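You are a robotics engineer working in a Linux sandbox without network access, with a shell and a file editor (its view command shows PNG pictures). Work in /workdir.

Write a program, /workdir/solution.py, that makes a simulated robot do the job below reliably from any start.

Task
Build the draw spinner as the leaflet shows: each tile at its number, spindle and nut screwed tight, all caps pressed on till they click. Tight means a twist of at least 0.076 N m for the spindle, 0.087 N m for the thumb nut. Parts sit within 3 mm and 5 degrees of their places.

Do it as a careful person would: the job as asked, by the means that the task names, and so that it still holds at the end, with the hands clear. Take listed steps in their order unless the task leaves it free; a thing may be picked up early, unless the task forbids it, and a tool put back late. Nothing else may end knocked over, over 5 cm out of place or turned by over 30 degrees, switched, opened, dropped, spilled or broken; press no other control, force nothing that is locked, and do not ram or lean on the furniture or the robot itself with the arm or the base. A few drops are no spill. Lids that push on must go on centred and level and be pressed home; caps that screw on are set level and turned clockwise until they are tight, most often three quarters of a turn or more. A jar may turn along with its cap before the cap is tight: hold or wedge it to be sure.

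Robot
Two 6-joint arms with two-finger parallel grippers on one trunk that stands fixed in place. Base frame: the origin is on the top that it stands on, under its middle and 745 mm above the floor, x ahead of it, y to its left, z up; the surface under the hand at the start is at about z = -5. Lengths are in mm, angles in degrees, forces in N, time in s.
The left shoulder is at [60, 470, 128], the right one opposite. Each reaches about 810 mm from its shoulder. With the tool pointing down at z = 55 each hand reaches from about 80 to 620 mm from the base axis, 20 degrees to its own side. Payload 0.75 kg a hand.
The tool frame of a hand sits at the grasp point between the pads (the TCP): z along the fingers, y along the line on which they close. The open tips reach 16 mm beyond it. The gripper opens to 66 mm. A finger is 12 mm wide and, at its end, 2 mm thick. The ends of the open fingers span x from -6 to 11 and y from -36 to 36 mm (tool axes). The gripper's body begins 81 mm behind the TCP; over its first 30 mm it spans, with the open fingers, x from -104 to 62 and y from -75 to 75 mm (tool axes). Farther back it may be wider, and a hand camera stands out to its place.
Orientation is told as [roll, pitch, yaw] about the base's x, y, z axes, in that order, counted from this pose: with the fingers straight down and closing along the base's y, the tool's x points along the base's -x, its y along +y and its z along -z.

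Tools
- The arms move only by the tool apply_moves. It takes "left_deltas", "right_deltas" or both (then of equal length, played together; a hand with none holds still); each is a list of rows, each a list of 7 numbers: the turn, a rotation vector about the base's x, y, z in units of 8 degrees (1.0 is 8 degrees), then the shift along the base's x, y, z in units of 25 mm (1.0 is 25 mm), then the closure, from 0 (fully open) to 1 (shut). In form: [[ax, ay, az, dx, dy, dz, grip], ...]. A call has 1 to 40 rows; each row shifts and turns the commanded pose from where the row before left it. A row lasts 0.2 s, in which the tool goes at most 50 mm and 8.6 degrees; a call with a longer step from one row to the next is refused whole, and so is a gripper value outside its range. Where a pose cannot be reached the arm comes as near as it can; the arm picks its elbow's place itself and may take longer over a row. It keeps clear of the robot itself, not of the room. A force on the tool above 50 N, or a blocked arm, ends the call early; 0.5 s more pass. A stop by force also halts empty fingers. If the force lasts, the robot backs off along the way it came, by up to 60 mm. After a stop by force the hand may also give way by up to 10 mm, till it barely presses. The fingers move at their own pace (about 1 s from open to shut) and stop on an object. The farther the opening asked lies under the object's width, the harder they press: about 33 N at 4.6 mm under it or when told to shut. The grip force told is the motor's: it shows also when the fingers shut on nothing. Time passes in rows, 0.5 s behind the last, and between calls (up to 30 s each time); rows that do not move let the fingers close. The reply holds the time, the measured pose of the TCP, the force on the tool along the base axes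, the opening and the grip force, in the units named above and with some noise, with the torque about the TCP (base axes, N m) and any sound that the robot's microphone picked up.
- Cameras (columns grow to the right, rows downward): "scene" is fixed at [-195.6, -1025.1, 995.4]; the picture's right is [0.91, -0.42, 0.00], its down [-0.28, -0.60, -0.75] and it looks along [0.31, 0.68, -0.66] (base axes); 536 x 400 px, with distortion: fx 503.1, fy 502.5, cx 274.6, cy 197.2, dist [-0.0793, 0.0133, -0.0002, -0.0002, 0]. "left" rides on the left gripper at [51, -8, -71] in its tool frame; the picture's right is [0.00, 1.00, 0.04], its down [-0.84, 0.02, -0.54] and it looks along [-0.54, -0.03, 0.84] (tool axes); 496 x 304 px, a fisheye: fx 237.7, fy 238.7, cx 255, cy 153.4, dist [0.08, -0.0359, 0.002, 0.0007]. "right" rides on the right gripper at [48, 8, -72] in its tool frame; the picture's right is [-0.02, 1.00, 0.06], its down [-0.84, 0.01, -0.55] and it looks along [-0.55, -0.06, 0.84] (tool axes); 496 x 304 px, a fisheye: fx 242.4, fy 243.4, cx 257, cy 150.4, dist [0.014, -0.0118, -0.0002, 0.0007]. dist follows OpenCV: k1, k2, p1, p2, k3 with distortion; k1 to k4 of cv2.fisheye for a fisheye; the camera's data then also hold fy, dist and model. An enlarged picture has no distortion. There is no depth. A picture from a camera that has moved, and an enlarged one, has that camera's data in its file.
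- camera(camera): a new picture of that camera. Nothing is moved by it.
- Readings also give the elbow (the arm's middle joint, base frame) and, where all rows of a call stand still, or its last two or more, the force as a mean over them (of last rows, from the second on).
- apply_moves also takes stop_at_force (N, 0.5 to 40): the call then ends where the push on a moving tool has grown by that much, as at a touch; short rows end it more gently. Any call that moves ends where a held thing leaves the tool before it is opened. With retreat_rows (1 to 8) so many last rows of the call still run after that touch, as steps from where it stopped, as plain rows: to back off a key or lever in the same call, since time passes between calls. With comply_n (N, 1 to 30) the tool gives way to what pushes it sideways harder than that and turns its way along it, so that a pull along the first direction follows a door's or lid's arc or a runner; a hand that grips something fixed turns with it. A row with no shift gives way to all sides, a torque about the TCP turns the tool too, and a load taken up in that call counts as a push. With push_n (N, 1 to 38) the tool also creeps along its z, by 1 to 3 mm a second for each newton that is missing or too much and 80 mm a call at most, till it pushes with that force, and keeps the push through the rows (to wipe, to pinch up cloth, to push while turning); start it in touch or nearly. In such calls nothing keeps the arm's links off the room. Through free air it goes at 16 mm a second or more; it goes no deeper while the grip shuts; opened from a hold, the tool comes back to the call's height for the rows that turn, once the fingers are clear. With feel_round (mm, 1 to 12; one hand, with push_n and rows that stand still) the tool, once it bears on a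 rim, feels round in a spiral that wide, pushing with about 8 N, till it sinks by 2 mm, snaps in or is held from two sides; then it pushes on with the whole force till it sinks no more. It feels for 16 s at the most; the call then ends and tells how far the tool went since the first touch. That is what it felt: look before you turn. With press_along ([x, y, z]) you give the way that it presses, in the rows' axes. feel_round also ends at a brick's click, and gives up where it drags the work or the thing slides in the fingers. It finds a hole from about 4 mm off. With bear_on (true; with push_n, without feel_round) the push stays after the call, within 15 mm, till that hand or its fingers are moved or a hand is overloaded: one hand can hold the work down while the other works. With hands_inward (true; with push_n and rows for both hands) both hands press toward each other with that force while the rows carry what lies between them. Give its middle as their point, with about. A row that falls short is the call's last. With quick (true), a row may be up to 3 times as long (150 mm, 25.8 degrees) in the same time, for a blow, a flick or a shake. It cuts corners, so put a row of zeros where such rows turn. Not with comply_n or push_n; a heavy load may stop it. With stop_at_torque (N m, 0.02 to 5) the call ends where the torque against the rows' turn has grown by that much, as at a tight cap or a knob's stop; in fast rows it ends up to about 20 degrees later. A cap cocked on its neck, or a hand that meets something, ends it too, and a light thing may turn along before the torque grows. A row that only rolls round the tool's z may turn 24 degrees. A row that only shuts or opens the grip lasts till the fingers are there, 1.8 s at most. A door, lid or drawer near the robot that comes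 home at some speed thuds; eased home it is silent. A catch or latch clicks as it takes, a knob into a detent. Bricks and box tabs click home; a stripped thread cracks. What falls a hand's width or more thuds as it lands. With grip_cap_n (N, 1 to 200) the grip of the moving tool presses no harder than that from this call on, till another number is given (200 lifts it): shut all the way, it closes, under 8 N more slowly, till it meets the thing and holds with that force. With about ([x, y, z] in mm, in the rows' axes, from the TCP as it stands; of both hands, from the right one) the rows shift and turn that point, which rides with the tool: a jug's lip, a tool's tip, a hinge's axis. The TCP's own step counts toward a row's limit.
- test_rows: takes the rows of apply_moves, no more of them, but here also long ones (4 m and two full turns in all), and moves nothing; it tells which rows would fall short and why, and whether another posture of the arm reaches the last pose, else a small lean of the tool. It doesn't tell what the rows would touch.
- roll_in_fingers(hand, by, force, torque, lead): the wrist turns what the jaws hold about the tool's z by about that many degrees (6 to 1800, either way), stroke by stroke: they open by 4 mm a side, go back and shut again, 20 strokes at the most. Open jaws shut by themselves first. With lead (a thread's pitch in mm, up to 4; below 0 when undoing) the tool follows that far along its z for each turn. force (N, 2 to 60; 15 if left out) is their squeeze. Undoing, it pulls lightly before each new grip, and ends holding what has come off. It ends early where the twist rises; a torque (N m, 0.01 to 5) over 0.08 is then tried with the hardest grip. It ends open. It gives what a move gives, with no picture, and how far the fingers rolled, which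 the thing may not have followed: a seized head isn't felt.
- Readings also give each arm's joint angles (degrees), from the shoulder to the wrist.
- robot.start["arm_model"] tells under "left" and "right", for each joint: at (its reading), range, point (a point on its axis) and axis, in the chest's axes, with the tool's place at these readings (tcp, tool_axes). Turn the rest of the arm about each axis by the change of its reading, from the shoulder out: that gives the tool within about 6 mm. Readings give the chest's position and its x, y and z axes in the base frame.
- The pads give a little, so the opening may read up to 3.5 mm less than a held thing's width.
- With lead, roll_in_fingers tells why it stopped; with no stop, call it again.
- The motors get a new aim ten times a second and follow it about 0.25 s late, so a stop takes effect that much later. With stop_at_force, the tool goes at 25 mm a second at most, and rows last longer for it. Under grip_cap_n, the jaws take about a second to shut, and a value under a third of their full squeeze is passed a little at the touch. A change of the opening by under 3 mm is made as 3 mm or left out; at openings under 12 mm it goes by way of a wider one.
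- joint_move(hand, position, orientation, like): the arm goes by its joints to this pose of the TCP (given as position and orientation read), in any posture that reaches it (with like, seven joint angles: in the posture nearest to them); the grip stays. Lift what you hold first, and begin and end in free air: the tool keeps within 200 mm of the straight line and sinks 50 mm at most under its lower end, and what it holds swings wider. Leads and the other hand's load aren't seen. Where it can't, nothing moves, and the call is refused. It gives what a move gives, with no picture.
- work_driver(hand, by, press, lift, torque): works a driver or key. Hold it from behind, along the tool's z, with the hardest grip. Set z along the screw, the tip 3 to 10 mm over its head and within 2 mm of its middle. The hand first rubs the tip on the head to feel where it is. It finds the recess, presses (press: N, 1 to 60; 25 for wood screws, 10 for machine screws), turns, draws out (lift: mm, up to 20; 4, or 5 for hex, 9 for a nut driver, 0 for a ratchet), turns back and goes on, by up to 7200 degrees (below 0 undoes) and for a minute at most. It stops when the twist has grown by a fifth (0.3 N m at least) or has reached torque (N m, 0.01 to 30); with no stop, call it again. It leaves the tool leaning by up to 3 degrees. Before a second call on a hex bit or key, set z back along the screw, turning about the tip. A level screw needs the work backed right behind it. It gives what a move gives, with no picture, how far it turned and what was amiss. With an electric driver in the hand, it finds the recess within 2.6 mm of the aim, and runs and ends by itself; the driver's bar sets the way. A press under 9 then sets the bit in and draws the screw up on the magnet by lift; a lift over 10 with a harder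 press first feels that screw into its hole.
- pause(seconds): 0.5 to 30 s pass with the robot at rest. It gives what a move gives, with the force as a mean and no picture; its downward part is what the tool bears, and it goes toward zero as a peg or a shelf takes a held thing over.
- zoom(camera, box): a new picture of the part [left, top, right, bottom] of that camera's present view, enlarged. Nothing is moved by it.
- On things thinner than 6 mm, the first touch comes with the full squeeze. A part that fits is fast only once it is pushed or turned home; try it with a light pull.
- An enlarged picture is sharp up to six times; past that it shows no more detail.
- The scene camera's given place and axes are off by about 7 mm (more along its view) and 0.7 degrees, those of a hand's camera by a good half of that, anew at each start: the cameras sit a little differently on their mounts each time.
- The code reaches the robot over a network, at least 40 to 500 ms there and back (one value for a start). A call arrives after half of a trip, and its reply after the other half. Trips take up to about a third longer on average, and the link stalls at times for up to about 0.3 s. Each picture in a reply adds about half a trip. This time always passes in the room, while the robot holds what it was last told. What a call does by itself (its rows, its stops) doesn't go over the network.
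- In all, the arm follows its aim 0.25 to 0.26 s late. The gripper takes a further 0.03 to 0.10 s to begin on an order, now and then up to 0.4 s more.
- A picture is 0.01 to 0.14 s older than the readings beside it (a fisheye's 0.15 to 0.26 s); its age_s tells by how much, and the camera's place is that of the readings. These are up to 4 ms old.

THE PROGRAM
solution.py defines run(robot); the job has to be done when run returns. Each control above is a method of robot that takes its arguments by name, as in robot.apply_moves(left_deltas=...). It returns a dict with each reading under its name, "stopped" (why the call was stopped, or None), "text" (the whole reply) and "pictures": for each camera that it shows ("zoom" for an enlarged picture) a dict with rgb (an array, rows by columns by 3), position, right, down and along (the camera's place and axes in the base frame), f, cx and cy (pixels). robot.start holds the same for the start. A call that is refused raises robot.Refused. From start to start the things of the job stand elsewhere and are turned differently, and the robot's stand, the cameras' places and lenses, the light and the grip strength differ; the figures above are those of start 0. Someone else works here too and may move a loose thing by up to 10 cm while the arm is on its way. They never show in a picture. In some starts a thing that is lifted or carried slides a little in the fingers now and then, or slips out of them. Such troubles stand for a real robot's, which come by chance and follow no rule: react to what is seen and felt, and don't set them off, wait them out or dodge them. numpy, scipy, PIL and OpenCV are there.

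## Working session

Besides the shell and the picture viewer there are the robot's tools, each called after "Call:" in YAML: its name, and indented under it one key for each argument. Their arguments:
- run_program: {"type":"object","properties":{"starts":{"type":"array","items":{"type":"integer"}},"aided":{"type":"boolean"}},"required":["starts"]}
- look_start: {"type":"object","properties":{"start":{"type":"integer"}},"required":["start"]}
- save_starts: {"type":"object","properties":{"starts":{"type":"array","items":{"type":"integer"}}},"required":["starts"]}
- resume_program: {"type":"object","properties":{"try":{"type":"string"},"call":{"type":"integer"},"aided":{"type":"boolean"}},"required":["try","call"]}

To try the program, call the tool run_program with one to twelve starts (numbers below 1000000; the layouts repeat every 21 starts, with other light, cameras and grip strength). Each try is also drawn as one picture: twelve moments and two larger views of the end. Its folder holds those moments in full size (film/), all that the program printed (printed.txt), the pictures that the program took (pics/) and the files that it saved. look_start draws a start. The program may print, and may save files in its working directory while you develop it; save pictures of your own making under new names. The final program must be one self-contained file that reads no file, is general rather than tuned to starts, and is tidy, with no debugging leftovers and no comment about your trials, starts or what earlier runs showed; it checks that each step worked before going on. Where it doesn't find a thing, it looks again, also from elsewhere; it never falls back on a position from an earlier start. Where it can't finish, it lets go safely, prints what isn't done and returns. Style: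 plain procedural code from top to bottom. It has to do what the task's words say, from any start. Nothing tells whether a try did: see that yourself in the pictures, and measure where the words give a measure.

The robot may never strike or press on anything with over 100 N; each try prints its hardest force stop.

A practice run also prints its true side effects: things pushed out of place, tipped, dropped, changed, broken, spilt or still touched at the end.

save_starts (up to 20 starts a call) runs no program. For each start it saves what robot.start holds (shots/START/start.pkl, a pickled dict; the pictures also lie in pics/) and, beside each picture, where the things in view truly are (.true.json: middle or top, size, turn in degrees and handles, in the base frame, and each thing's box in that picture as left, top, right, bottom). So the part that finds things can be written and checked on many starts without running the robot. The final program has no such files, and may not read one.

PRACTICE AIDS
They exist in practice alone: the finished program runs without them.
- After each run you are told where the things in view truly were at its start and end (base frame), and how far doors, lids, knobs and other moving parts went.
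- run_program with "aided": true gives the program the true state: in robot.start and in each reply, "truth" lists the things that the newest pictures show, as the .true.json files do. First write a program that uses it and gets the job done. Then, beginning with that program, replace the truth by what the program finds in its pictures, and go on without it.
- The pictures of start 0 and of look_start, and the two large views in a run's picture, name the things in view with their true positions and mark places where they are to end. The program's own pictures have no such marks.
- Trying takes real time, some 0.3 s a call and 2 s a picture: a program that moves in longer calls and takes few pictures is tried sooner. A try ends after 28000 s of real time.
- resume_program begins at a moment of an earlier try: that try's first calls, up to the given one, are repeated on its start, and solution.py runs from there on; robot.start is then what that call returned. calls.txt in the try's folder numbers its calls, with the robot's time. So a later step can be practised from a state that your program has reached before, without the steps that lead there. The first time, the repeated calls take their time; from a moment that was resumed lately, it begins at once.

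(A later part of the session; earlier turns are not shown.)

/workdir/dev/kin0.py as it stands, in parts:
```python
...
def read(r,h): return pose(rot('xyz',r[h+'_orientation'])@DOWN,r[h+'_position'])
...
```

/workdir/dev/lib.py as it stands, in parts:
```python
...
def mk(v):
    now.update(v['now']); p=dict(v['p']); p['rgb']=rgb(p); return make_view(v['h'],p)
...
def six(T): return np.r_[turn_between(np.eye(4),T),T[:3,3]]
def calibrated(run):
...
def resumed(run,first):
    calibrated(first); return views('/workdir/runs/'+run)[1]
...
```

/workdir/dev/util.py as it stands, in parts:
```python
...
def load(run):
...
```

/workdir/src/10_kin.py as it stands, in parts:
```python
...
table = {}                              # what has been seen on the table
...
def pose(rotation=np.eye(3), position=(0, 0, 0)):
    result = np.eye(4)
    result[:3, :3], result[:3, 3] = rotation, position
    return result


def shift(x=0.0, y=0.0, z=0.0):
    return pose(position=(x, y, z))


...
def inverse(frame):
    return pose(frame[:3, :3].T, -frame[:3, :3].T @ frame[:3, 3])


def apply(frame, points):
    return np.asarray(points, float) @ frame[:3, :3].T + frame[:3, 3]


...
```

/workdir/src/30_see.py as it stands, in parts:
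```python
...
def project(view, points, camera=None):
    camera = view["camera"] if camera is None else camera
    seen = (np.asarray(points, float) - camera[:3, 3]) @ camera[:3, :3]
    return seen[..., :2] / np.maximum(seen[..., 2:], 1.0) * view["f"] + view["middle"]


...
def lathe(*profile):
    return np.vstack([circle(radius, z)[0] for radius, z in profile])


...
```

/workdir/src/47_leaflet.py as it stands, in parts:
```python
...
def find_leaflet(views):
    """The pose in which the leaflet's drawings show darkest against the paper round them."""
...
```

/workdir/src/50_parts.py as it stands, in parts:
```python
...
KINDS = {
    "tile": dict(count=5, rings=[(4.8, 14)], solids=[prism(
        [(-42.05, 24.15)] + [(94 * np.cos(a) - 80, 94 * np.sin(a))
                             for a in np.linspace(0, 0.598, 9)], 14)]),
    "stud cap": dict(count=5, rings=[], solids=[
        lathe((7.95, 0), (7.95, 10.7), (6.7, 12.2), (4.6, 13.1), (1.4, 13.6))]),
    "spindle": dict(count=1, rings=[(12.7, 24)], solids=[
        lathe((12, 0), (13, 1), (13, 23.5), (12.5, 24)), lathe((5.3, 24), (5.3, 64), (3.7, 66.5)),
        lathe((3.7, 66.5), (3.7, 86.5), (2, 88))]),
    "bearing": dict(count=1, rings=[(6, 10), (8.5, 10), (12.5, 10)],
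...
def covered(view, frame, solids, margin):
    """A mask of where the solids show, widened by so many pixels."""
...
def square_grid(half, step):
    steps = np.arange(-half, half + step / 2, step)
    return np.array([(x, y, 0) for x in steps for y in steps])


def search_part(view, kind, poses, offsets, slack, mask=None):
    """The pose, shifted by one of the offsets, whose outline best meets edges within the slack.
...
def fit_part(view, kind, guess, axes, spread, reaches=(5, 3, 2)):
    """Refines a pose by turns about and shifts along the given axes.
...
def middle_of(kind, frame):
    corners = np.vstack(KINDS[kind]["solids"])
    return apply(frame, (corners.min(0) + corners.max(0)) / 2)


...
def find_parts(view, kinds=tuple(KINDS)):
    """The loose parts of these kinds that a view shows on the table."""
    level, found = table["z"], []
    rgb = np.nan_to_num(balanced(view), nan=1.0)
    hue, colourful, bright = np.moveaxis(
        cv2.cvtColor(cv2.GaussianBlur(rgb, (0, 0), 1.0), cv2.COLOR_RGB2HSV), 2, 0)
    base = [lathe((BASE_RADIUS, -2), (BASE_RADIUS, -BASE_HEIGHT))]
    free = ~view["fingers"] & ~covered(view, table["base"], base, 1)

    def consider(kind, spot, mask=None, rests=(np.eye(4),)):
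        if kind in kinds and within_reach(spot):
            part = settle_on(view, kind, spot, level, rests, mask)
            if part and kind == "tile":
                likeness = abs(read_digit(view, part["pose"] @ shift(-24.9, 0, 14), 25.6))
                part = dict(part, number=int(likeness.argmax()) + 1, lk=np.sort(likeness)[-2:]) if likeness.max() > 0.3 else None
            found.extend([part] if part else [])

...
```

View /workdir/dev/out/a.png

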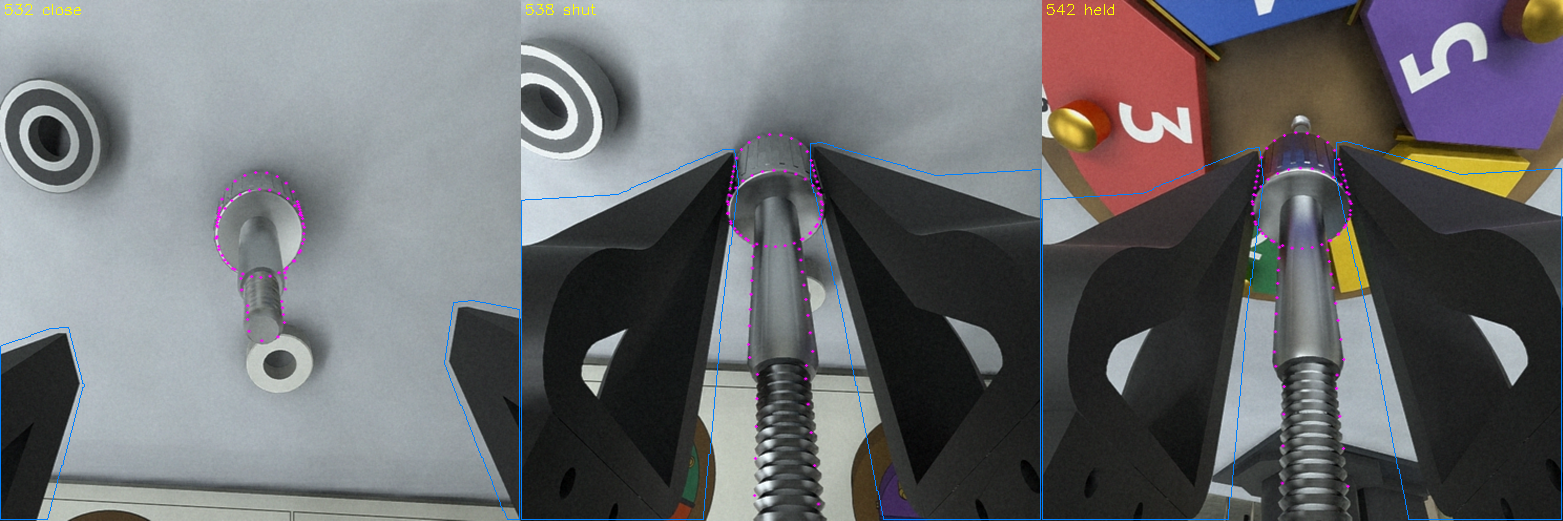

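```bash
cd /workdir/dev; cat > e6.py <<'E'
from lib import *
W=[]
for run in ('020_start3','018_start3'):
    V=resumed(run,'014_start3')
    for v in V:
        if v['note'].get('kind')=='spindle':
            P=v['note']['pose'].copy()
            if v['tag']!='held': P=shift(P[0,3],P[1,3],table['z'])
            W.append((mk(v),P,v['tag']))
def model(p):
    rf,zf,rr,rs,zs,rt=p
    KINDS['spindle'].update(rings=[(rr,zf)],solids=[lathe((rf-.6,0),(rf,.6),(rf,zf-.6),(rf-.6,zf)),lathe((rs,zf),(rs,zs-1),(rs-1,zs)),lathe((rt,zs),(rt,87),(rt-1,88))])
def score(p,v=0):
    model(p); o=[]
    for w,P,tag in W:
        f=search_part(w,'spindle',[P],square_grid(3,.5),.6) if tag!='held' else P
        f,m,_=fit_part(w,'spindle',f,shift(*middle_of('spindle',f)),[.3,.3,.01,3,3,.3] if tag!='held' else [2,2,.01,2,2,2],(5,3,2)); o.append(m)
        if v: print(tag,m,six(inverse(P)@f))
    return np.mean(o)
p=np.array([13,24,12.7,5.3,66,3.7]); best=score(p,1)
for st in (1,.5):
  for k,d in list(enumerate((.3,1,.3,.2,1,.2)))*2:
    for sg in (1,-1):
        q=p.copy(); q[k]+=sg*d*st; s=score(q)
        if s>best: best,p=s,q; break
  print(p,best)
score(p,1)
E
time python3 e6.py
```

```text
close 0.4935064935064935 [ 0.02 -0.11  0.   -0.15 -0.69 -0.11]
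shut 0.5660377358490566 [-0.04 -0.05 -0.   -1.51 -0.24 -0.13]
held 0.7358490566037735 [ 0.45 -0.79 -0.01  0.23  0.25 -0.07]
close 0.6410256410256411 [-0.03 -0.1  -0.   -0.26 -0.71 -0.05]
shut 0.4909090909090909 [-0.11 -0.15  0.   -0.98  0.37 -0.11]
held 0.7358490566037735 [ 0.   -0.87 -0.01  0.29  0.01  0.01]
held 0.6666666666666666 [ 0.02 -0.31  0.    0.26  0.06 -0.24]
[13.  24.  12.4  5.3 66.   3.7] 0.6406860584758158
[13.  24.  12.4  5.3 66.   3.7] 0.6406860584758158
close 0.5584415584415584 [-0.14  0.02  0.   -0.62 -0.75 -0.01]
shut 0.5925925925925926 [-0.09 -0.27  0.   -1.65 -0.21  0.08]
held 0.7962962962962963 [ 0.56 -1.1  -0.01  0.    0.18  0.6 ]
close 0.5769230769230769 [-0.02  0.05  0.   -0.61 -0.65  0.01]
shut 0.5454545454545454 [-0.11 -0.09  0.   -1.16 -0.05 -0.  ]
held 0.7169811320754716 [ 0.25 -1.41 -0.01  0.21  0.07  0.29]
held 0.6981132075471698 [ 0.24 -0.74 -0.    0.07  0.04  0.26]
real	0m7.045s
user	0m7.197s
sys	0m0.044s
```

```bash
cd /workdir; python3 - <<'E'
s=open('src/50_parts.py').read()
s=s.replace("rings=[(12.7, 24)]","rings=[(12.4, 24)]").replace("lathe((12, 0), (13, 1), (13, 23.5), (12.5, 24)), lathe((5.3, 24), (5.3, 64), (3.7, 66.5)),\n        lathe((3.7, 66.5), (3.7, 86.5), (2, 88))","lathe((12.4, 0), (13, 0.6), (13, 23.4), (12.4, 24)), lathe((5.3, 24), (5.3, 65), (4.3, 66)),\n        lathe((3.7, 66), (3.7, 87), (2.7, 88))")
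s=s.replace('''    free = ~view["fingers"] & ~covered(view, table["base"], base, 1)
''','''    free = ~(view["fingers"] | covered(view, table["base"], base, 1)
             | covered(view, table["leaflet"], [LEAFLET * [0.7, 1, 1]], 1))
''')
s+='''def shows(view, point, reach=520):
    """Whether a point is near the camera and in the picture, beside the fingers."""
    seen = apply(inverse(view["camera"]), point)
    column, row = project(view, point)
    rows, columns = view["fingers"].shape
    return (seen[2] > 0 and np.linalg.norm(seen) < reach and 12 < column < columns - 12
            and 12 < row < rows - 12 and not view["fingers"][int(row), int(column)])


def follow(view, kind, frame, slack):
    """Finds a resting part again within the slack of its last pose."""
    frame = search_part(view, kind, [frame], square_grid(slack, 0.8), 0.8)
    return fit_part(view, kind, frame, shift(*middle_of(kind, frame)), [0.2, 0.2, 3, 3, 3, 0.7])


def gather_parts(views, kinds=tuple(KINDS)):
    """The parts that the views show, the surest first. Each is checked in every view of its place."""
    found = []
    for part in sorted((part for view in views for part in find_parts(view, kinds)),
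                       key=lambda part: part["range"] / 1000 - part["match"]):
        kind, frame = part["kind"], part["pose"]
        if not any(kind == other["kind"] and abs(frame - other["pose"])[:3, 3].max() < 7
                   for other in found):
            fits = [follow(view, kind, frame, 5) for view in views if shows(view, middle_of(kind, frame))]
            matches = sorted(matched for _, matched, visible in fits if visible > 0.6)
            found.append(dict(part, match=np.mean([part["match"], *matches[-3:]]), all=np.array(matches)))
    return sorted(found, key=lambda part: -part["match"])


'''
open('src/50_parts.py','w').write(s)
E
cd dev; cat > e7.py <<'E'
from lib import *
import time,sys
NAME={'brass stud cap':'stud cap','ball bearing':'bearing','spinner arrow':'arrow','white spacer':'spacer','green end cap':'end cap'}
COL={'yellow':1,'green':2,'red':3,'blue':4,'purple':5}
for run in sys.argv[1:]:
    S,V=calibrated(run); ncal=[n for n,name,*_ in load(run) if name=='note:cal'][0]; V=[v for v in V if 18<v['n']<=ncal]
    if 'leaflet' not in table: table['leaflet']=find_leaflet([mk(v) for v in V if v['tag']=='leaflet'])[1]
    W=[mk(v) for v in V]; t=time.time(); F=gather_parts(W); print(run,len(W),len(F),round(time.time()-t,1)); used=set(); low=[]
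    for t in S['truth']:
        kind='tile' if 'tile' in t['name'] else NAME.get(t['name'],t['name'])
        if kind not in KINDS: continue
        c=[k for k,p in enumerate(F) if p['kind']==kind and np.linalg.norm(middle_of(kind,p['pose'])-t['centre'])<13]
        if not c: print('  MISSING',t['name'],t['centre']); continue
        p=F[c[0]]; used|=set(c)
        if kind=='tile' and p['number']!=COL[t['name'].split()[0]]: print('  WRONG NUMBER',t['name'],p['number'])
        if p['match']<0.62 or len(p['all'])<2: print('  weak',kind,t['centre'],round(p['match'],2),p['all'])
    for k,p in enumerate(F):
        if k not in used and p['match']>0.45: print('  extra',p['kind'],middle_of(p['kind'],p['pose']).round(),round(p['match'],2),p['all'])
E
(python3 e7.py 025_start2{1,2,3,4,5} > out/e7a.txt &  python3 e7.py 025_start2{6,7,8,9} 025_start3{0,1} > out/e7b.txt; wait); cat out/e7a.txt out/e7b.txt
```

```text
025_start21 38 40 22.1
  extra stud cap [ 368. -258.    5.] 0.53 [0.35 0.36 0.42 0.42 0.42 0.42 0.46 0.46 0.51 0.57]
  extra spindle [ 434. -261.    7.] 0.53 [0.15 0.16 0.16 0.17 0.17 0.41 0.47 0.5  0.53]
  extra spacer [ 362. -262.    3.] 0.49 [0.33 0.36 0.4  0.4  0.41 0.44 0.45 0.56]
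  extra stud cap [ 365. -266.    4.] 0.48 [0.33 0.38 0.4  0.41 0.42 0.43 0.43 0.47 0.52 0.59]
  extra spindle [492. -22.   8.] 0.47 [0.23 0.23 0.26 0.31 0.35 0.4  0.42 0.44 0.53 0.57]
  extra stud cap [ 356. -257.    4.] 0.46 [0.24 0.27 0.3  0.35 0.4  0.41 0.44 0.44 0.46 0.54]
  extra spindle [ 485. -138.    7.] 0.46 [0.24 0.27 0.29 0.34 0.39 0.41 0.44 0.47 0.48 0.49 0.51 0.52]
025_start22 38 27 17.9
  extra spindle [389. 486.   2.] 0.47 [0.33 0.42 0.44 0.44 0.51]
025_start23 38 28 16.7
  weak tile [137.0, 267.0, 2.0] 0.96 [0.97]
  MISSING red team tile [-14.0, 256.0, 2.0]
  extra end cap [ 107. -108.    2.] 0.49 [0.32 0.34 0.57 0.62]
  extra spacer [ 374. -217.   -1.] 0.49 [0.24 0.3  0.32 0.33 0.33 0.36 0.39 0.4  0.43 0.46 0.49 0.52]
025_start24 38 27 17.8
  weak arrow [108.0, -283.0, 4.0] 0.96 [0.96]
  extra spacer [ 423. -200.   -2.] 0.55 [0.22 0.27 0.3  0.31 0.39 0.47 0.47 0.59]
  extra spindle [ 438. -164.    3.] 0.47 [0.13 0.14 0.18 0.19 0.23 0.25 0.31 0.63]
025_start25 38 29 15.9
  extra spacer [ 495. -161.    3.] 0.53 [0.28 0.33 0.41 0.46 0.48 0.58]
  extra spindle [ 492. -124.    7.] 0.5 [0.22 0.26 0.29 0.29 0.29 0.34 0.71]
  extra spindle [ 517. -150.    7.] 0.5 [0.18 0.18 0.23 0.29 0.34 0.68]
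  extra spacer [ 490. -145.    3.] 0.5 [0.35 0.42 0.43 0.44 0.44 0.47 0.56]
025_start26 38 24 14.5
  weak stud cap [114.0, -263.0, -2.0] 0.58 [0.44 0.67]
025_start27 38 25 16.9
  weak tile [83.0, 290.0, 4.0] 0.74 [0.75]
  MISSING brass stud cap [32.0, -321.0, 4.0]
025_start28 38 26 16.0
  extra stud cap [ 339. -379.    6.] 0.48 [0.31 0.32 0.49 0.54]
  extra stud cap [ 333. -294.    6.] 0.46 [0.33 0.4  0.41 0.46 0.54]
025_start29 38 27 17.0
  weak bearing [479.0, -362.0, 1.0] 0.58 [0.4  0.56 0.66]
  extra stud cap [483.  71.   3.] 0.48 [0.21 0.3  0.33 0.35 0.37 0.41 0.42 0.42 0.49 0.49]
  extra stud cap [483.  63.   3.] 0.45 [0.23 0.26 0.33 0.33 0.35 0.37 0.4  0.42 0.44 0.47 0.47]
025_start30 38 23 16.9
  extra spindle [346. 111.   7.] 0.49 [0.2  0.27 0.29 0.36 0.41 0.48 0.52 0.61]
  extra spindle [346.  99.   6.] 0.45 [0.17 0.26 0.3  0.31 0.33 0.37 0.4  0.48 0.51]
025_start31 38 29 19.5
  weak spacer [87.0, -321.0, -2.0] 0.81 [0.81]
```

```bash
cd /workdir; ls; ls src dev runs; wc -l src/*; cat dev/mk.sh
```

```text
__pycache__
dev
pics
runs
shots
solution.py
src
start0
dev:
a1.py
a2.py
a3.py
a4.py
a5.py
a6.py
b1.py
b2.py
b3.py
c0.py
c1.py
c2.py
c3.py
c4.py
c5.py
c6.py
c7.py
c8.py
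c9.py
d1.py
d2.py
d3.py
d4.py
d5.py
e1.py
e2.py
e3.py
e4.py
e5.py
e6.py
e7.py
ex1.py
ex2.py
ex3.py
ex4.py
ex5.py
ex6.py
ex6a.py
ex6b.py
ex7.py
ex7b.py
ex7c.py
ex7d.py
ex7e.py
ex8.py
ex_common.py
grid.py
kin0.py
lib.py
mk.sh
mont.py
out
rec.py
tail.py
truths.py
util.py

runs:
003_start1
004_start16
004_start3
005_start0
006_start19
006_start40
006_start61
007_start19
007_start29
008_start19
008_start29
009_start0
009_start1
009_start10
009_start11
009_start2
009_start3
009_start4
009_start5
009_start6
009_start7
009_start8
009_start9
010_start19
011_start12
011_start13
011_start14
011_start19
012_start11
012_start3
013_start11
013_start3
014_start3
015_start3
016_start3
017_start3
018_start3
019_start3
020_start3
021_start3
022_start3
023_start3
024_start3
025_start21
025_start22
025_start23
025_start24
025_start25
025_start26
025_start27
025_start28
025_start29
025_start30
025_start31

src:
00_head.py
10_kin.py
20_move.py
30_see.py
40_base.py
45_cal.py
47_leaflet.py
50_parts.py
60_plan.py
70_hold.py
   15 src/00_head.py
  127 src/10_kin.py
  101 src/20_move.py
  207 src/30_see.py
  101 src/40_base.py
   68 src/45_cal.py
   28 src/47_leaflet.py
  220 src/50_parts.py
  187 src/60_plan.py
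   52 src/70_hold.py
 1106 total
#!/bin/sh
# usage: dev/mk.sh [extra files...]  -> builds solution.py
cd /workdir; cat src/*.py "$@" > solution.py; python3 -m py_compile solution.py && wc -l solution.py
```

```bash
cd /workdir; cat src/00_head* src/10_kin* src/20_move*
```

```text
"""Builds the draw spinner: tiles, stud caps, spindle, bearing, arrow, spacer, thumb nut, end cap.

Lengths are in mm, angles in degrees, forces in N. A pose is a 4 x 4 matrix. A part's frame lies in
the middle of its underside, on the axis of its hole. The base's frame lies in the middle of its
top face, with x toward the number 1.
"""
import functools
import itertools

import cv2
import numpy as np
from scipy import ndimage
from scipy.optimize import least_squares
from scipy.spatial import ConvexHull

# ---------------------------------------------------------------- the arms

HANDS = ("left", "right")
SIDE = {"left": 1, "right": -1}
UPPER_ARM, FOREARM, HAND_LENGTH = 305.9, 300.0, 199.75
FULL_OPENING = 66.0
TIPS = np.array([3.9, 0.0, 16.1])                       # midway between the fingertips, tool frame
PLAY = np.array([0.27, 0.57, 0.52, 0.16, 0.15, 0.38])   # lag at which each joint breaks loose
DOWN = np.diag([-1.0, 1.0, -1.0])
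LINK_TO_TOOL = np.array([[0, 0, 1.0], [0, 1, 0], [-1, 0, 0]])

now = {}                                # the newest readings
arms = {hand: {} for hand in HANDS}     # calibration and motor aim of each arm
sounds = []                             # all that the microphone has picked up
table = {}                              # what has been seen on the table


class Trouble(Exception):
    """A step did not work."""


def rot(axis, angle):
    c, s = np.cos(np.radians(angle)), np.sin(np.radians(angle))
    return np.array({"x": [[1, 0, 0], [0, c, -s], [0, s, c]],
                     "y": [[c, 0, s], [0, 1, 0], [-s, 0, c]],
                     "z": [[c, -s, 0], [s, c, 0], [0, 0, 1]]}[axis])


def pose(rotation=np.eye(3), position=(0, 0, 0)):
    result = np.eye(4)
    result[:3, :3], result[:3, 3] = rotation, position
    return result


def shift(x=0.0, y=0.0, z=0.0):
    return pose(position=(x, y, z))


def nudge(x):
    """The pose of a rotation vector followed by a shift."""
    return pose(cv2.Rodrigues(np.radians(np.array(x[:3], float)))[0], x[3:6])


def inverse(frame):
    return pose(frame[:3, :3].T, -frame[:3, :3].T @ frame[:3, 3])


def apply(frame, points):
    return np.asarray(points, float) @ frame[:3, :3].T + frame[:3, 3]


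def turn_between(start, end):
    """The rotation vector from one pose to another that is less than a half turn away."""
    m = end[:3, :3] @ start[:3, :3].T
    axis = np.array([m[2, 1] - m[1, 2], m[0, 2] - m[2, 0], m[1, 0] - m[0, 1]]) / 2
    sine = np.linalg.norm(axis) + 1e-12
    return axis / sine * np.degrees(np.arctan2(sine, (np.trace(m) - 1) / 2))


def heading(vector):
    return np.degrees(np.arctan2(vector[1], vector[0]))


def forward(hand, q):
    """The tool pose at these joint angles: waist, shoulder, elbow, forearm, wrist, roll."""
    upper = rot("z", q[0]) @ rot("y", -q[1])
    fore = upper @ rot("y", q[2])
    last = fore @ rot("x", q[3]) @ rot("y", q[4]) @ rot("x", q[5])
    reach = upper[:, 0] * UPPER_ARM + fore[:, 0] * FOREARM + last[:, 0] * HAND_LENGTH
    return pose(last @ LINK_TO_TOOL, arms[hand]["shoulder"] + reach)


def shoulder_and_elbow(out, up):
    cosine = (out ** 2 + up ** 2 - UPPER_ARM ** 2 - FOREARM ** 2) / (2 * UPPER_ARM * FOREARM)
    bend = np.arccos(np.clip(cosine, -1, 1))
    inner = np.arctan2(FOREARM * np.sin(bend), UPPER_ARM + FOREARM * np.cos(bend))
    return np.degrees(np.arctan2(up, out) + inner), np.degrees(bend)


def backward(hand, tool):
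    """The joint angles of a tool pose, with the elbow up."""
    wrist = tool[:3, 3] - tool[:3, 2] * HAND_LENGTH - arms[hand]["shoulder"]
    waist = heading(wrist)
    lift, bend = shoulder_and_elbow(np.hypot(*wrist[:2]), wrist[2])
    m = (rot("z", waist) @ rot("y", bend - lift)).T @ tool[:3, :3] @ LINK_TO_TOOL.T
    return np.array([waist, lift, bend, heading((-m[2, 0], m[1, 0])),
                     np.degrees(np.arccos(np.clip(m[0, 0], -1, 1))), heading((m[0, 2], m[0, 1]))])


def read_pose(hand):
    roll, pitch, yaw = now[hand + "_orientation"]
    return pose(rot("z", yaw) @ rot("y", pitch) @ rot("x", roll) @ DOWN, now[hand + "_position"])


def joints(hand):
    return backward(hand, read_pose(hand))


def tool_pose(hand, q=None):
    """Where the fingers truly are when the motors read q."""
    q = joints(hand) if q is None else q
    return forward(hand, q + arms[hand]["offsets"]) @ arms[hand]["flange"]


def joints_for(hand, tool):
    """What the motors read when the fingers truly are at this pose."""
    return backward(hand, tool @ inverse(arms[hand]["flange"])) - arms[hand]["offsets"]


def camera_pose(picture):
    u, _, v = np.linalg.svd(np.array([picture["right"], picture["down"], picture["along"]]).T)
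    return pose(u @ v, picture["position"])


def set_up(robot):
    now.clear()
    now.update(robot.start)
    table.clear()
    for hand in HANDS:
        lens = robot.start["pictures"][hand]
        mount = inverse(read_pose(hand)) @ camera_pose(lens)
        shoulder = np.add(now["arm_model"][hand]["point"][1], now["chest position"])
        arms[hand] = dict(shoulder=shoulder, lens=lens, told_mount=mount, mount=mount,
                          flange=np.eye(4), offsets=np.zeros(6), closure=0.0)
        arms[hand].update(aim=joints(hand), drift=np.zeros(6))


# ---------------------------------------------------------------- moving

def joint_path(start, end, count):
    """Joint angles along which the wrist swings round the shoulder and rises evenly."""
    def polar(q):
        lift, fore = np.radians([q[1], q[1] - q[2]])
        return [q[0], UPPER_ARM * np.cos(lift) + FOREARM * np.cos(fore),
                UPPER_ARM * np.sin(lift) + FOREARM * np.sin(fore), q[3], q[4] + q[2] - q[1], q[5]]

    path = np.linspace(polar(start), polar(end), count + 1)
    path[:, 1], path[:, 2] = shoulder_and_elbow(path[:, 1], path[:, 2])
    path[:, 4] += path[:, 1] - path[:, 2]
    return path


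def sag(q):
    """How much the arm's own weight makes the joints lag."""
    upper, fore = np.cos(np.radians([q[1], q[1] - q[2]]))
    return np.array([0, 0.73 * upper + 0.56 * fore, -0.58 * fore, 0, 0, 0])


def rows_through(hand, aims):
    tools = [forward(hand, q + sag(q)) for q in [arms[hand]["aim"], *aims]]
    return np.array([(*turn_between(a, b) / 8, *(b - a)[:3, 3] / 25, arms[hand]["closure"])
                     for a, b in zip(tools, tools[1:])])


def take_readings(reply):
    now.update(reply)
    if "heard" in reply:
        sounds.append(str(reply["heard"]))


def set_aim(robot, hand):
    """Gives the motors a known aim near where the hand is. The hand has to be in free air."""
    aim = joints(hand)
    tool = forward(hand, aim + sag(aim))
    m = tool[:3, :3] @ DOWN
    angles = [heading((m[2, 2], m[2, 1])), -np.degrees(np.arcsin(m[2, 0])), heading(m[:, 0])]
    take_readings(robot.joint_move(hand=hand, position=tool[:3, 3].tolist(), orientation=angles,
                                   like=now[hand + "_joint angles"]))
    arms[hand].update(aim=aim, drift=np.zeros(6))


def drive(robot, hand, aims, **options):
    """Gives the motors these aims one after the other and lets the arm come to rest."""
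    rows = rows_through(hand, [*aims, aims[-1]]).tolist()
    for first in range(0, len(rows), 40):
        take_readings(robot.apply_moves(**{hand + "_deltas": rows[first:first + 40]}, **options))
        if now["stopped"]:
            arms[hand]["aim"] = joints(hand) - sag(joints(hand))
            return False
    arms[hand]["aim"] = aims[-1]
    return True


def move(robot, hand, tool, step=35.0):
    """Takes the fingers to a pose through free air, aiming each joint ahead by its play."""
    arm, start, end = arms[hand], joints(hand), joints_for(hand, tool)
    for count in itertools.count(1):
        path = joint_path(start, end, count)
        aims = path[1:] + PLAY * np.clip(np.diff(path, axis=0) * count / 0.1, -1, 1) + arm["drift"]
        turns, shifts = np.linalg.norm(rows_through(hand, aims)[:, :6].reshape(-1, 2, 3), axis=2).T
        if turns.max() < 1.05 and shifts.max() < 1.95 and shifts.mean() < step / 25:
            break
    if not drive(robot, hand, aims):
        raise Trouble(f"the {hand} arm was stopped: {now['stopped']}")
    arm["goal"] = tool
    arm["drift"] = np.clip(arm["drift"] + 0.6 * (end - joints(hand)) * (abs(end - start) > 0.5), -1, 1)


def settle(robot, hand, tool, tolerance=0.6):
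    """Comes down to a nearby pose until it is met, each joint arriving from the same side."""
    goal = joints_for(hand, tool)
    rise = joints_for(hand, shift(z=5) @ tool) - goal
    ahead = np.where(rise > 0, -PLAY, PLAY)
    aim = goal + ahead + arms[hand]["drift"]
    for gain in (1, 0.6, 0.5, 0.4, 0.4):
        back = rise - 3 * ahead
        drive(robot, hand, [aim + share * back for share in (1, 1, 0.5, 0.25, 0.1, 0)])
        miss = apply(tool_pose(hand), TIPS) - apply(tool, TIPS)
        if np.hypot(*miss[:2]) < tolerance and abs(miss[2]) < 2 * tolerance:
            break
        aim = aim + gain * np.clip(goal - joints(hand), -1, 1)
    arms[hand]["goal"] = tool


def go_on(robot, hand, tool, step=3.0, **options):
    """Leads the motors on from the last goal to this one, whatever the fingers meet."""
    change = joints_for(hand, tool) - joints_for(hand, arms[hand]["goal"])
    count = int(np.linalg.norm((tool - arms[hand]["goal"])[:3, 3]) / step + abs(change).max() / 6) + 1
    arms[hand]["goal"] = tool
    aim = arms[hand]["aim"]
    return drive(robot, hand, joint_path(aim, aim + change, count)[1:], **options)


def set_fingers(robot, hand, opening, **options):
    arms[hand]["closure"] = float(np.clip(1 - opening / FULL_OPENING, 0, 1))
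    drive(robot, hand, [arms[hand]["aim"]] * 2, **options)
```

```bash
cd /workdir; cat src/30_see* src/40_base*
```

```text
# ---------------------------------------------------------------- pictures and outlines

# One finger in the tool frame, y counted from its pad: its outline as the camera sees it, and
# two convex pieces that cover it generously.
FINGER_OUTLINE = np.array([(13.98, 13.43, -10), (8.85, 1.56, 16.25), (8.89, -0.03, 16.25),
                           (-1.05, -0.12, 16.02), (-17.53, 4.5, -29)])
FINGER_PIECES = [
    np.array([*itertools.product((-1.8, 9.6), (-0.8, 2.3), [16.8]),
              *itertools.product((-18.5, 19), (2.5, 23.5), [-29])]),
    np.array([*itertools.product((-19, 22), (2.5, 55), [-27]),
              *itertools.product((-34, 26), (4, 55), [-70])])]


def make_view(hand, picture):
    arm = arms[hand]
    q = backward(hand, camera_pose(picture) @ inverse(arm["told_mount"]))
    view = dict(hand=hand, q=q, f=picture["f"], opening=now[hand + "_width"],
                middle=np.array([picture["cx"], picture["cy"]]) - 0.5,
                rgb=picture["rgb"].astype(np.float32) / 255)
    return locate_view(view)


def locate_view(view):
    """Gives the view its camera pose and its finger mask by the present calibration."""
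    mount = arms[view["hand"]]["mount"]
    view["tool"] = tool_pose(view["hand"], view["q"])
    view["camera"] = view["tool"] @ mount
    mask = np.zeros(view["rgb"].shape[:2], np.uint8)
    for side in (1, -1):
        for piece in FINGER_PIECES:
            corners = (piece + [0, view["opening"] / 2, 0]) * [1, side, 1]
            hull = cv2.convexHull(np.round(project(view, corners, mount)).astype(np.int32))
            cv2.fillConvexPoly(mask, hull, 1)
    view["fingers"] = mask > 0
    return view


def look(robot, hand, slope, half):
    """An enlarged picture round a line of sight; both are tangents of angles in the camera."""
    lens = arms[hand]["lens"]
    rows, columns = lens["rgb"].shape[:2]
    matrix = np.array([[lens["f"], 0, lens["cx"]], [0, lens["fy"], lens["cy"]], [0, 0, 1]])

    def box(x):
        corners = [x[0] - x[2], x[1] - 8, x[0] + x[2], x[1] + 8]
        return np.clip(corners, [0, 0, 12, 12], [columns - 12, rows - 12, columns, rows])

    def misfit(x):
        corners = box(x)[[0, 1, 2, 1, 0, 3, 2, 3]].reshape(1, 4, 2)
        seen = cv2.fisheye.undistortPoints(corners, matrix, np.array(lens["dist"], float))[0]
        seen = np.clip(seen, -4, 4)
        return np.r_[(seen.max(0) + seen.min(0)) / 2 - slope, np.ptp(seen, axis=0).max() / 2 - half]

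    x = least_squares(misfit, [columns / 2, rows / 2, 60], diff_step=1e-3,
                      bounds=([0, 8, 30], [columns, rows - 8, columns / 2])).x
    reply = robot.zoom(camera=hand, box=[int(round(v)) for v in box(x)])
    return make_view(hand, reply["pictures"]["zoom"])


def look_at(robot, hand, point, radius):
    """An enlarged picture that shows a ball round a point of the room."""
    seen = apply(inverse(tool_pose(hand) @ arms[hand]["mount"]), point)
    depth = max(seen[2], 30.0)
    return look(robot, hand, seen[:2] / depth, radius * np.linalg.norm(seen) / depth ** 2)


def project(view, points, camera=None):
    camera = view["camera"] if camera is None else camera
    seen = (np.asarray(points, float) - camera[:3, 3]) @ camera[:3, :3]
    return seen[..., :2] / np.maximum(seen[..., 2:], 1.0) * view["f"] + view["middle"]


def sample(image, pixels, outside=np.nan):
    """The image's values at an array (rows by columns by 2) of pixels."""
    pixels = np.clip(pixels, -9, 9999).astype(np.float32)
    return cv2.remap(image, pixels, None, cv2.INTER_LINEAR, borderValue=(outside,) * 4)


def masked(view, image):
    image = image.copy()
    image[view["fingers"]] = np.nan
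    return image


def pixels_and_normals(view, camera, points, tangents):
    pixels = project(view, points, camera)
    along = project(view, points + 0.1 * tangents, camera) - pixels
    along /= np.linalg.norm(along, axis=-1, keepdims=True) + 1e-9
    return pixels, np.stack([-along[..., 1], along[..., 0]], -1)


def find_edges(image, pixels, normals, reach):
    """The edge across each pixel: a fall of a plain image, any change of a colour image.

    Returns its offset along the normal, its strength and whether the place can be seen."""
    steps = np.arange(-reach - 2.5, reach + 2.6, 0.5)
    profile = sample(image, pixels[:, None] + steps[None, :, None] * normals[:, None])
    slope = -2 * ndimage.gaussian_filter1d(profile, 1.6, axis=1, order=1, mode="nearest",
                                           truncate=2.5)
    if slope.ndim == 3:
        slope = np.linalg.norm(slope, axis=2)
    hidden = np.isnan(slope)
    slope = np.nan_to_num(slope)
    best = (slope * np.exp(-0.5 * (steps / (1.2 * reach)) ** 2))[:, 4:-4].argmax(1) + 4
    each = np.arange(len(best))
    before, peak, after = slope[each, best - 1], slope[each, best], slope[each, best + 1]
    fine = np.clip(0.5 * (before - after) / np.minimum(before - 2 * peak + after, -1e-9), -1, 1)
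    visible = ~(hidden[each, best - 1] | hidden[each, best + 1] | hidden[:, len(steps) // 2])
    return steps[best] + 0.5 * fine, np.where(peak >= np.maximum(before, after), peak, 0), visible


def fit_outline(views, outline, camera_at, x, spread, reaches):
    """Adjusts x until a thing's outline lies on the edges in the views.

    camera_at(view, x) is the camera's pose in the thing's frame. outline(view, camera) lists the
    outline's pieces as (points, tangents, image, least strength). spread is the likely size of x.
    Returns x and, for each piece, its numbers of matched, of visible and of all points."""
    x, spread = np.array(x, float), np.array(spread, float)
    for reach in reaches:
        matches, counts = [], []
        for view in views:
            camera = camera_at(view, x)
            found = []
            for points, tangents, image, least in outline(view, camera):
                pixels, normals = pixels_and_normals(view, camera, points, tangents)
                offset, strength, visible = find_edges(image, pixels, normals, reach)
                good = visible & (strength > least)
                found.append(np.c_[points, pixels + offset[:, None] * normals, normals][good])
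                counts.append(((good & (abs(offset) < 1.2)).sum(), visible.sum(), len(points)))
            matches.append((view, np.vstack(found)))
        noise = 0.15 + reach / 8

        def misfit(x):
            errors = np.concatenate([((project(view, m[:, :3], camera_at(view, x)) - m[:, 3:5])
                                      * m[:, 5:]).sum(1) for view, m in matches]) / noise
            return np.r_[np.sign(errors) * np.sqrt(np.log1p(errors ** 2)) / 2, x / spread]

        x = least_squares(misfit, x, x_scale=spread, max_nfev=12).x
    return x, np.array(counts)


def segment(start, end, count):
    """Points and tangents along a straight edge, without its corners."""
    start, end = np.array(start, float), np.array(end, float)
    points = start + np.linspace(0, 1, count + 2)[1:-1, None] * (end - start)
    return points, np.tile((end - start) / np.linalg.norm(end - start), (count, 1))


def circle(radius, z, count=48):
    a = np.linspace(0, 2 * np.pi, count, endpoint=False)
    return (np.c_[radius * np.cos(a), radius * np.sin(a), np.full(count, z)],
            np.c_[-np.sin(a), np.cos(a), np.zeros(count)])


def box(xs, ys, zs):
    return np.array(list(itertools.product(xs, ys, zs)), float)


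def joined(pieces):
    return tuple(np.vstack(column) for column in zip(*pieces))


def lathe(*profile):
    return np.vstack([circle(radius, z)[0] for radius, z in profile])


def prism(half_outline, height):
    return np.array([(x, side * y, z) for x, y in half_outline for side in (1, -1)
                     for z in (0, height)])


def silhouette(view, camera, solids, spacing):
    """Points and tangents along the outer contour of a group of convex solids."""
    hulls, pieces = [], []
    for corners in solids:
        pixels = project(view, corners, camera).astype(np.float32)
        order = cv2.convexHull(pixels, clockwise=True, returnPoints=False).ravel()
        hulls.append(pixels[order])
        loop = corners[np.r_[order, order[0]]]
        sides = np.diff(loop, axis=0)
        lengths = np.linalg.norm(sides, axis=1) + 1e-9
        places = np.arange(spacing / 2, lengths.sum(), spacing)
        k = np.searchsorted(lengths.cumsum(), places)
        tangents = sides[k] / lengths[k, None]
        pieces.append((loop[k + 1] - (lengths.cumsum()[k] - places)[:, None] * tangents, tangents))
    owners = np.concatenate([np.full(len(piece[0]), k) for k, piece in enumerate(pieces)])
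    points, tangents = joined(pieces)
    free = [all(k == owner or cv2.pointPolygonTest(hull, pixel, True) < -0.5
                for k, hull in enumerate(hulls))
            for owner, pixel in zip(owners, project(view, points, camera).tolist())]
    return points[free], tangents[free]


def from_above(view, image, frame, xs, ys):
    """The image redrawn on a grid in a frame's xy plane: rows follow xs, columns follow ys."""
    x, y = np.meshgrid(xs, ys, indexing="ij")
    return sample(image, project(view, np.dstack([x, y, 0 * x]), inverse(frame) @ view["camera"]))


def balanced(view):
    """The picture divided by the table's colour, with the fingers left out."""
    rgb = view["rgb"]
    some = rgb[::4, ::4][~view["fingers"][::4, ::4]]
    grey = some[(some.min(1) > 0.3) & (np.ptp(some, axis=1) < 0.2 * some.max(1))]
    return masked(view, rgb / (np.median(grey, axis=0) if len(grey) > 50 else np.float32(0.7)))


# ---------------------------------------------------------------- the base

BASE_RADIUS, BASE_ROUNDING, BASE_HEIGHT = 120.0, 3.8, 25.0
LABEL_CIRCLE, LABEL_WIDTH, LABEL_HEIGHT = 106.0, 30.2, 16.2
STUD_CIRCLE, STUD_HEIGHT, THREAD_HEIGHT = 80.0, 22.0, 9.0
NUMBERS = (1, 2, 3, 4, 5)
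DIGIT_STROKES = {
    1: [(28, 32), (52, 15), (52, 79), (30, 79), (68, 79)],
    2: [(28, 20), (42, 15), (56, 19), (60, 32), (52, 52), (28, 79), (68, 79)],
    3: [(30, 17), (62, 17), (42, 45), (58, 48), (65, 62), (58, 76), (44, 80), (30, 77)],
    4: [(58, 82), (58, 15), (22, 59), (73, 59)],
    5: [(65, 17), (34, 17), (34, 44), (52, 45), (64, 58), (60, 74), (44, 80), (29, 77)]}


def place_frame(number):
    """The base's frame, turned so that x points at this number."""
    return pose(rot("z", -72 * (number - 1)))


def label_edges():
    near, far = LABEL_CIRCLE - LABEL_HEIGHT / 2, LABEL_CIRCLE + LABEL_HEIGHT / 2
    side = LABEL_WIDTH / 2
    points, tangents = joined([segment((far, 2 - side, 0), (far, side - 2, 0), 9),
                               segment((far - 2, side, 0), (near + 2, side, 0), 5),
                               segment((near, side - 2, 0), (near, 2 - side, 0), 9),
                               segment((near + 2, -side, 0), (far - 2, -side, 0), 5)])
    return joined([(apply(place_frame(n), points), apply(place_frame(n), tangents))
                   for n in NUMBERS])


def rim_edges(eye):
    """The line along which the rounded rim stands against the table."""
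    outward, tangents = circle(1.0, 0.0, 120)
    core = outward * (BASE_RADIUS - BASE_ROUNDING) - [0, 0, BASE_ROUNDING]
    out, up = ((eye - core) * outward).sum(1), eye[2] + BASE_ROUNDING
    angle = np.arctan2(up, out) - np.arccos(np.minimum(BASE_ROUNDING / np.hypot(out, up), 1))
    points = core + BASE_ROUNDING * (np.cos(angle)[:, None] * outward
                                     + np.sin(angle)[:, None] * [0, 0, 1])
    return points[angle > 0], tangents[angle > 0]


def fit_base(view, guess, reaches, with_labels=True):
    """The base's pose in this view and how many points of its rim and labels match."""
    wood = masked(view, view["rgb"][..., 0] - 2 * view["rgb"][..., 2])
    white = masked(view, view["rgb"][..., 2])
    labels = [(*label_edges(), white, 0.06)] if with_labels else []
    x, counts = fit_outline([view],
                            lambda _, camera: [(*rim_edges(camera[:3, 3]), wood, 0.04)] + labels,
                            lambda _, x: inverse(guess @ nudge(x)) @ view["camera"],
                            np.zeros(6), [2, 2, 4, 12, 12, 8], reaches)
    return guess @ nudge(x), counts


def digit_image(number):
    image = np.zeros((96, 96), np.float32)
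    cv2.polylines(image, [np.array(DIGIT_STROKES[number], np.int32)], False, 1, 9)
    return cv2.GaussianBlur(cv2.resize(image[8:88, 8:88], (24, 24), interpolation=cv2.INTER_AREA),
                            (0, 0), 1.2)


def read_digit(view, frame, height):
    """How like each of the digits 1 to 5 the dark print at a frame's origin is."""
    grid = np.linspace(-0.54, 0.54, 48) * height
    patch = from_above(view, masked(view, view["rgb"].mean(2)), frame, grid, grid)
    if np.isnan(patch).any() or patch.std() < 0.02:
        return np.zeros(5)
    ink = -cv2.resize(patch, (24, 24), interpolation=cv2.INTER_AREA).ravel()
    return np.array([np.corrcoef(ink, digit_image(n).ravel())[0, 1] for n in NUMBERS])


def spot_base(views, height):
    """Roughly where the views show a wooden disc of the base's size."""
    xs, ys = np.arange(-30, 650, 3.0), np.arange(-420, 420, 3.0)
    votes = np.zeros((len(xs), len(ys)))
    for view in views:
        flat = from_above(view, balanced(view), shift(z=height), xs, ys)
        red, green, blue = np.moveaxis(flat, 2, 0)
        votes += (red > 1.2 * green) & (red < 2.1 * green) & (green > 1.1 * blue)
        votes -= (blue > 0.8 * red) & (blue < 1.2 * red) & (blue > 0.6)
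    radius = 3 * np.hypot(*np.mgrid[-46:47, -46:47])
    disc = (radius < BASE_RADIUS - 2) * 1.0 - (abs(radius - BASE_RADIUS - 10) < 8)
    score = cv2.filter2D(np.sign(votes), -1, disc, borderType=cv2.BORDER_CONSTANT)
    i, j = np.unravel_index(score.argmax(), score.shape)
    return shift(xs[i], ys[j], height)


def find_base(view, height):
    """Searches a view for the bare base and reads its numbers. Returns its pose or None."""
    base, _ = fit_base(view, spot_base([view], height), (14, 7, 3), with_labels=False)
    ring = np.stack([circle(LABEL_CIRCLE + d, 0, 360)[0] for d in (-6, 0, 6)])
    white = sample(masked(view, view["rgb"][..., 2]), project(view, apply(base, ring)))
    white = np.nan_to_num(white).reshape(15, 72).sum(0)
    base = base @ pose(rot("z", ndimage.uniform_filter1d(white, 16, mode="wrap").argmax()))
    base, counts = fit_base(view, base, (5, 3, 2, 2))
    likeness = [read_digit(view, base @ place_frame(n) @ shift(LABEL_CIRCLE), 12.2) for n in NUMBERS]
    scores = np.array([np.trace(np.roll(likeness, -k, axis=0)) for k in range(5)])
    if counts[0, 0] < 35 or counts[1, 0] < 50 or np.diff(np.sort(scores))[-1] < 0.3:
        return None
    return base @ place_frame(scores.argmax() + 1)
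```

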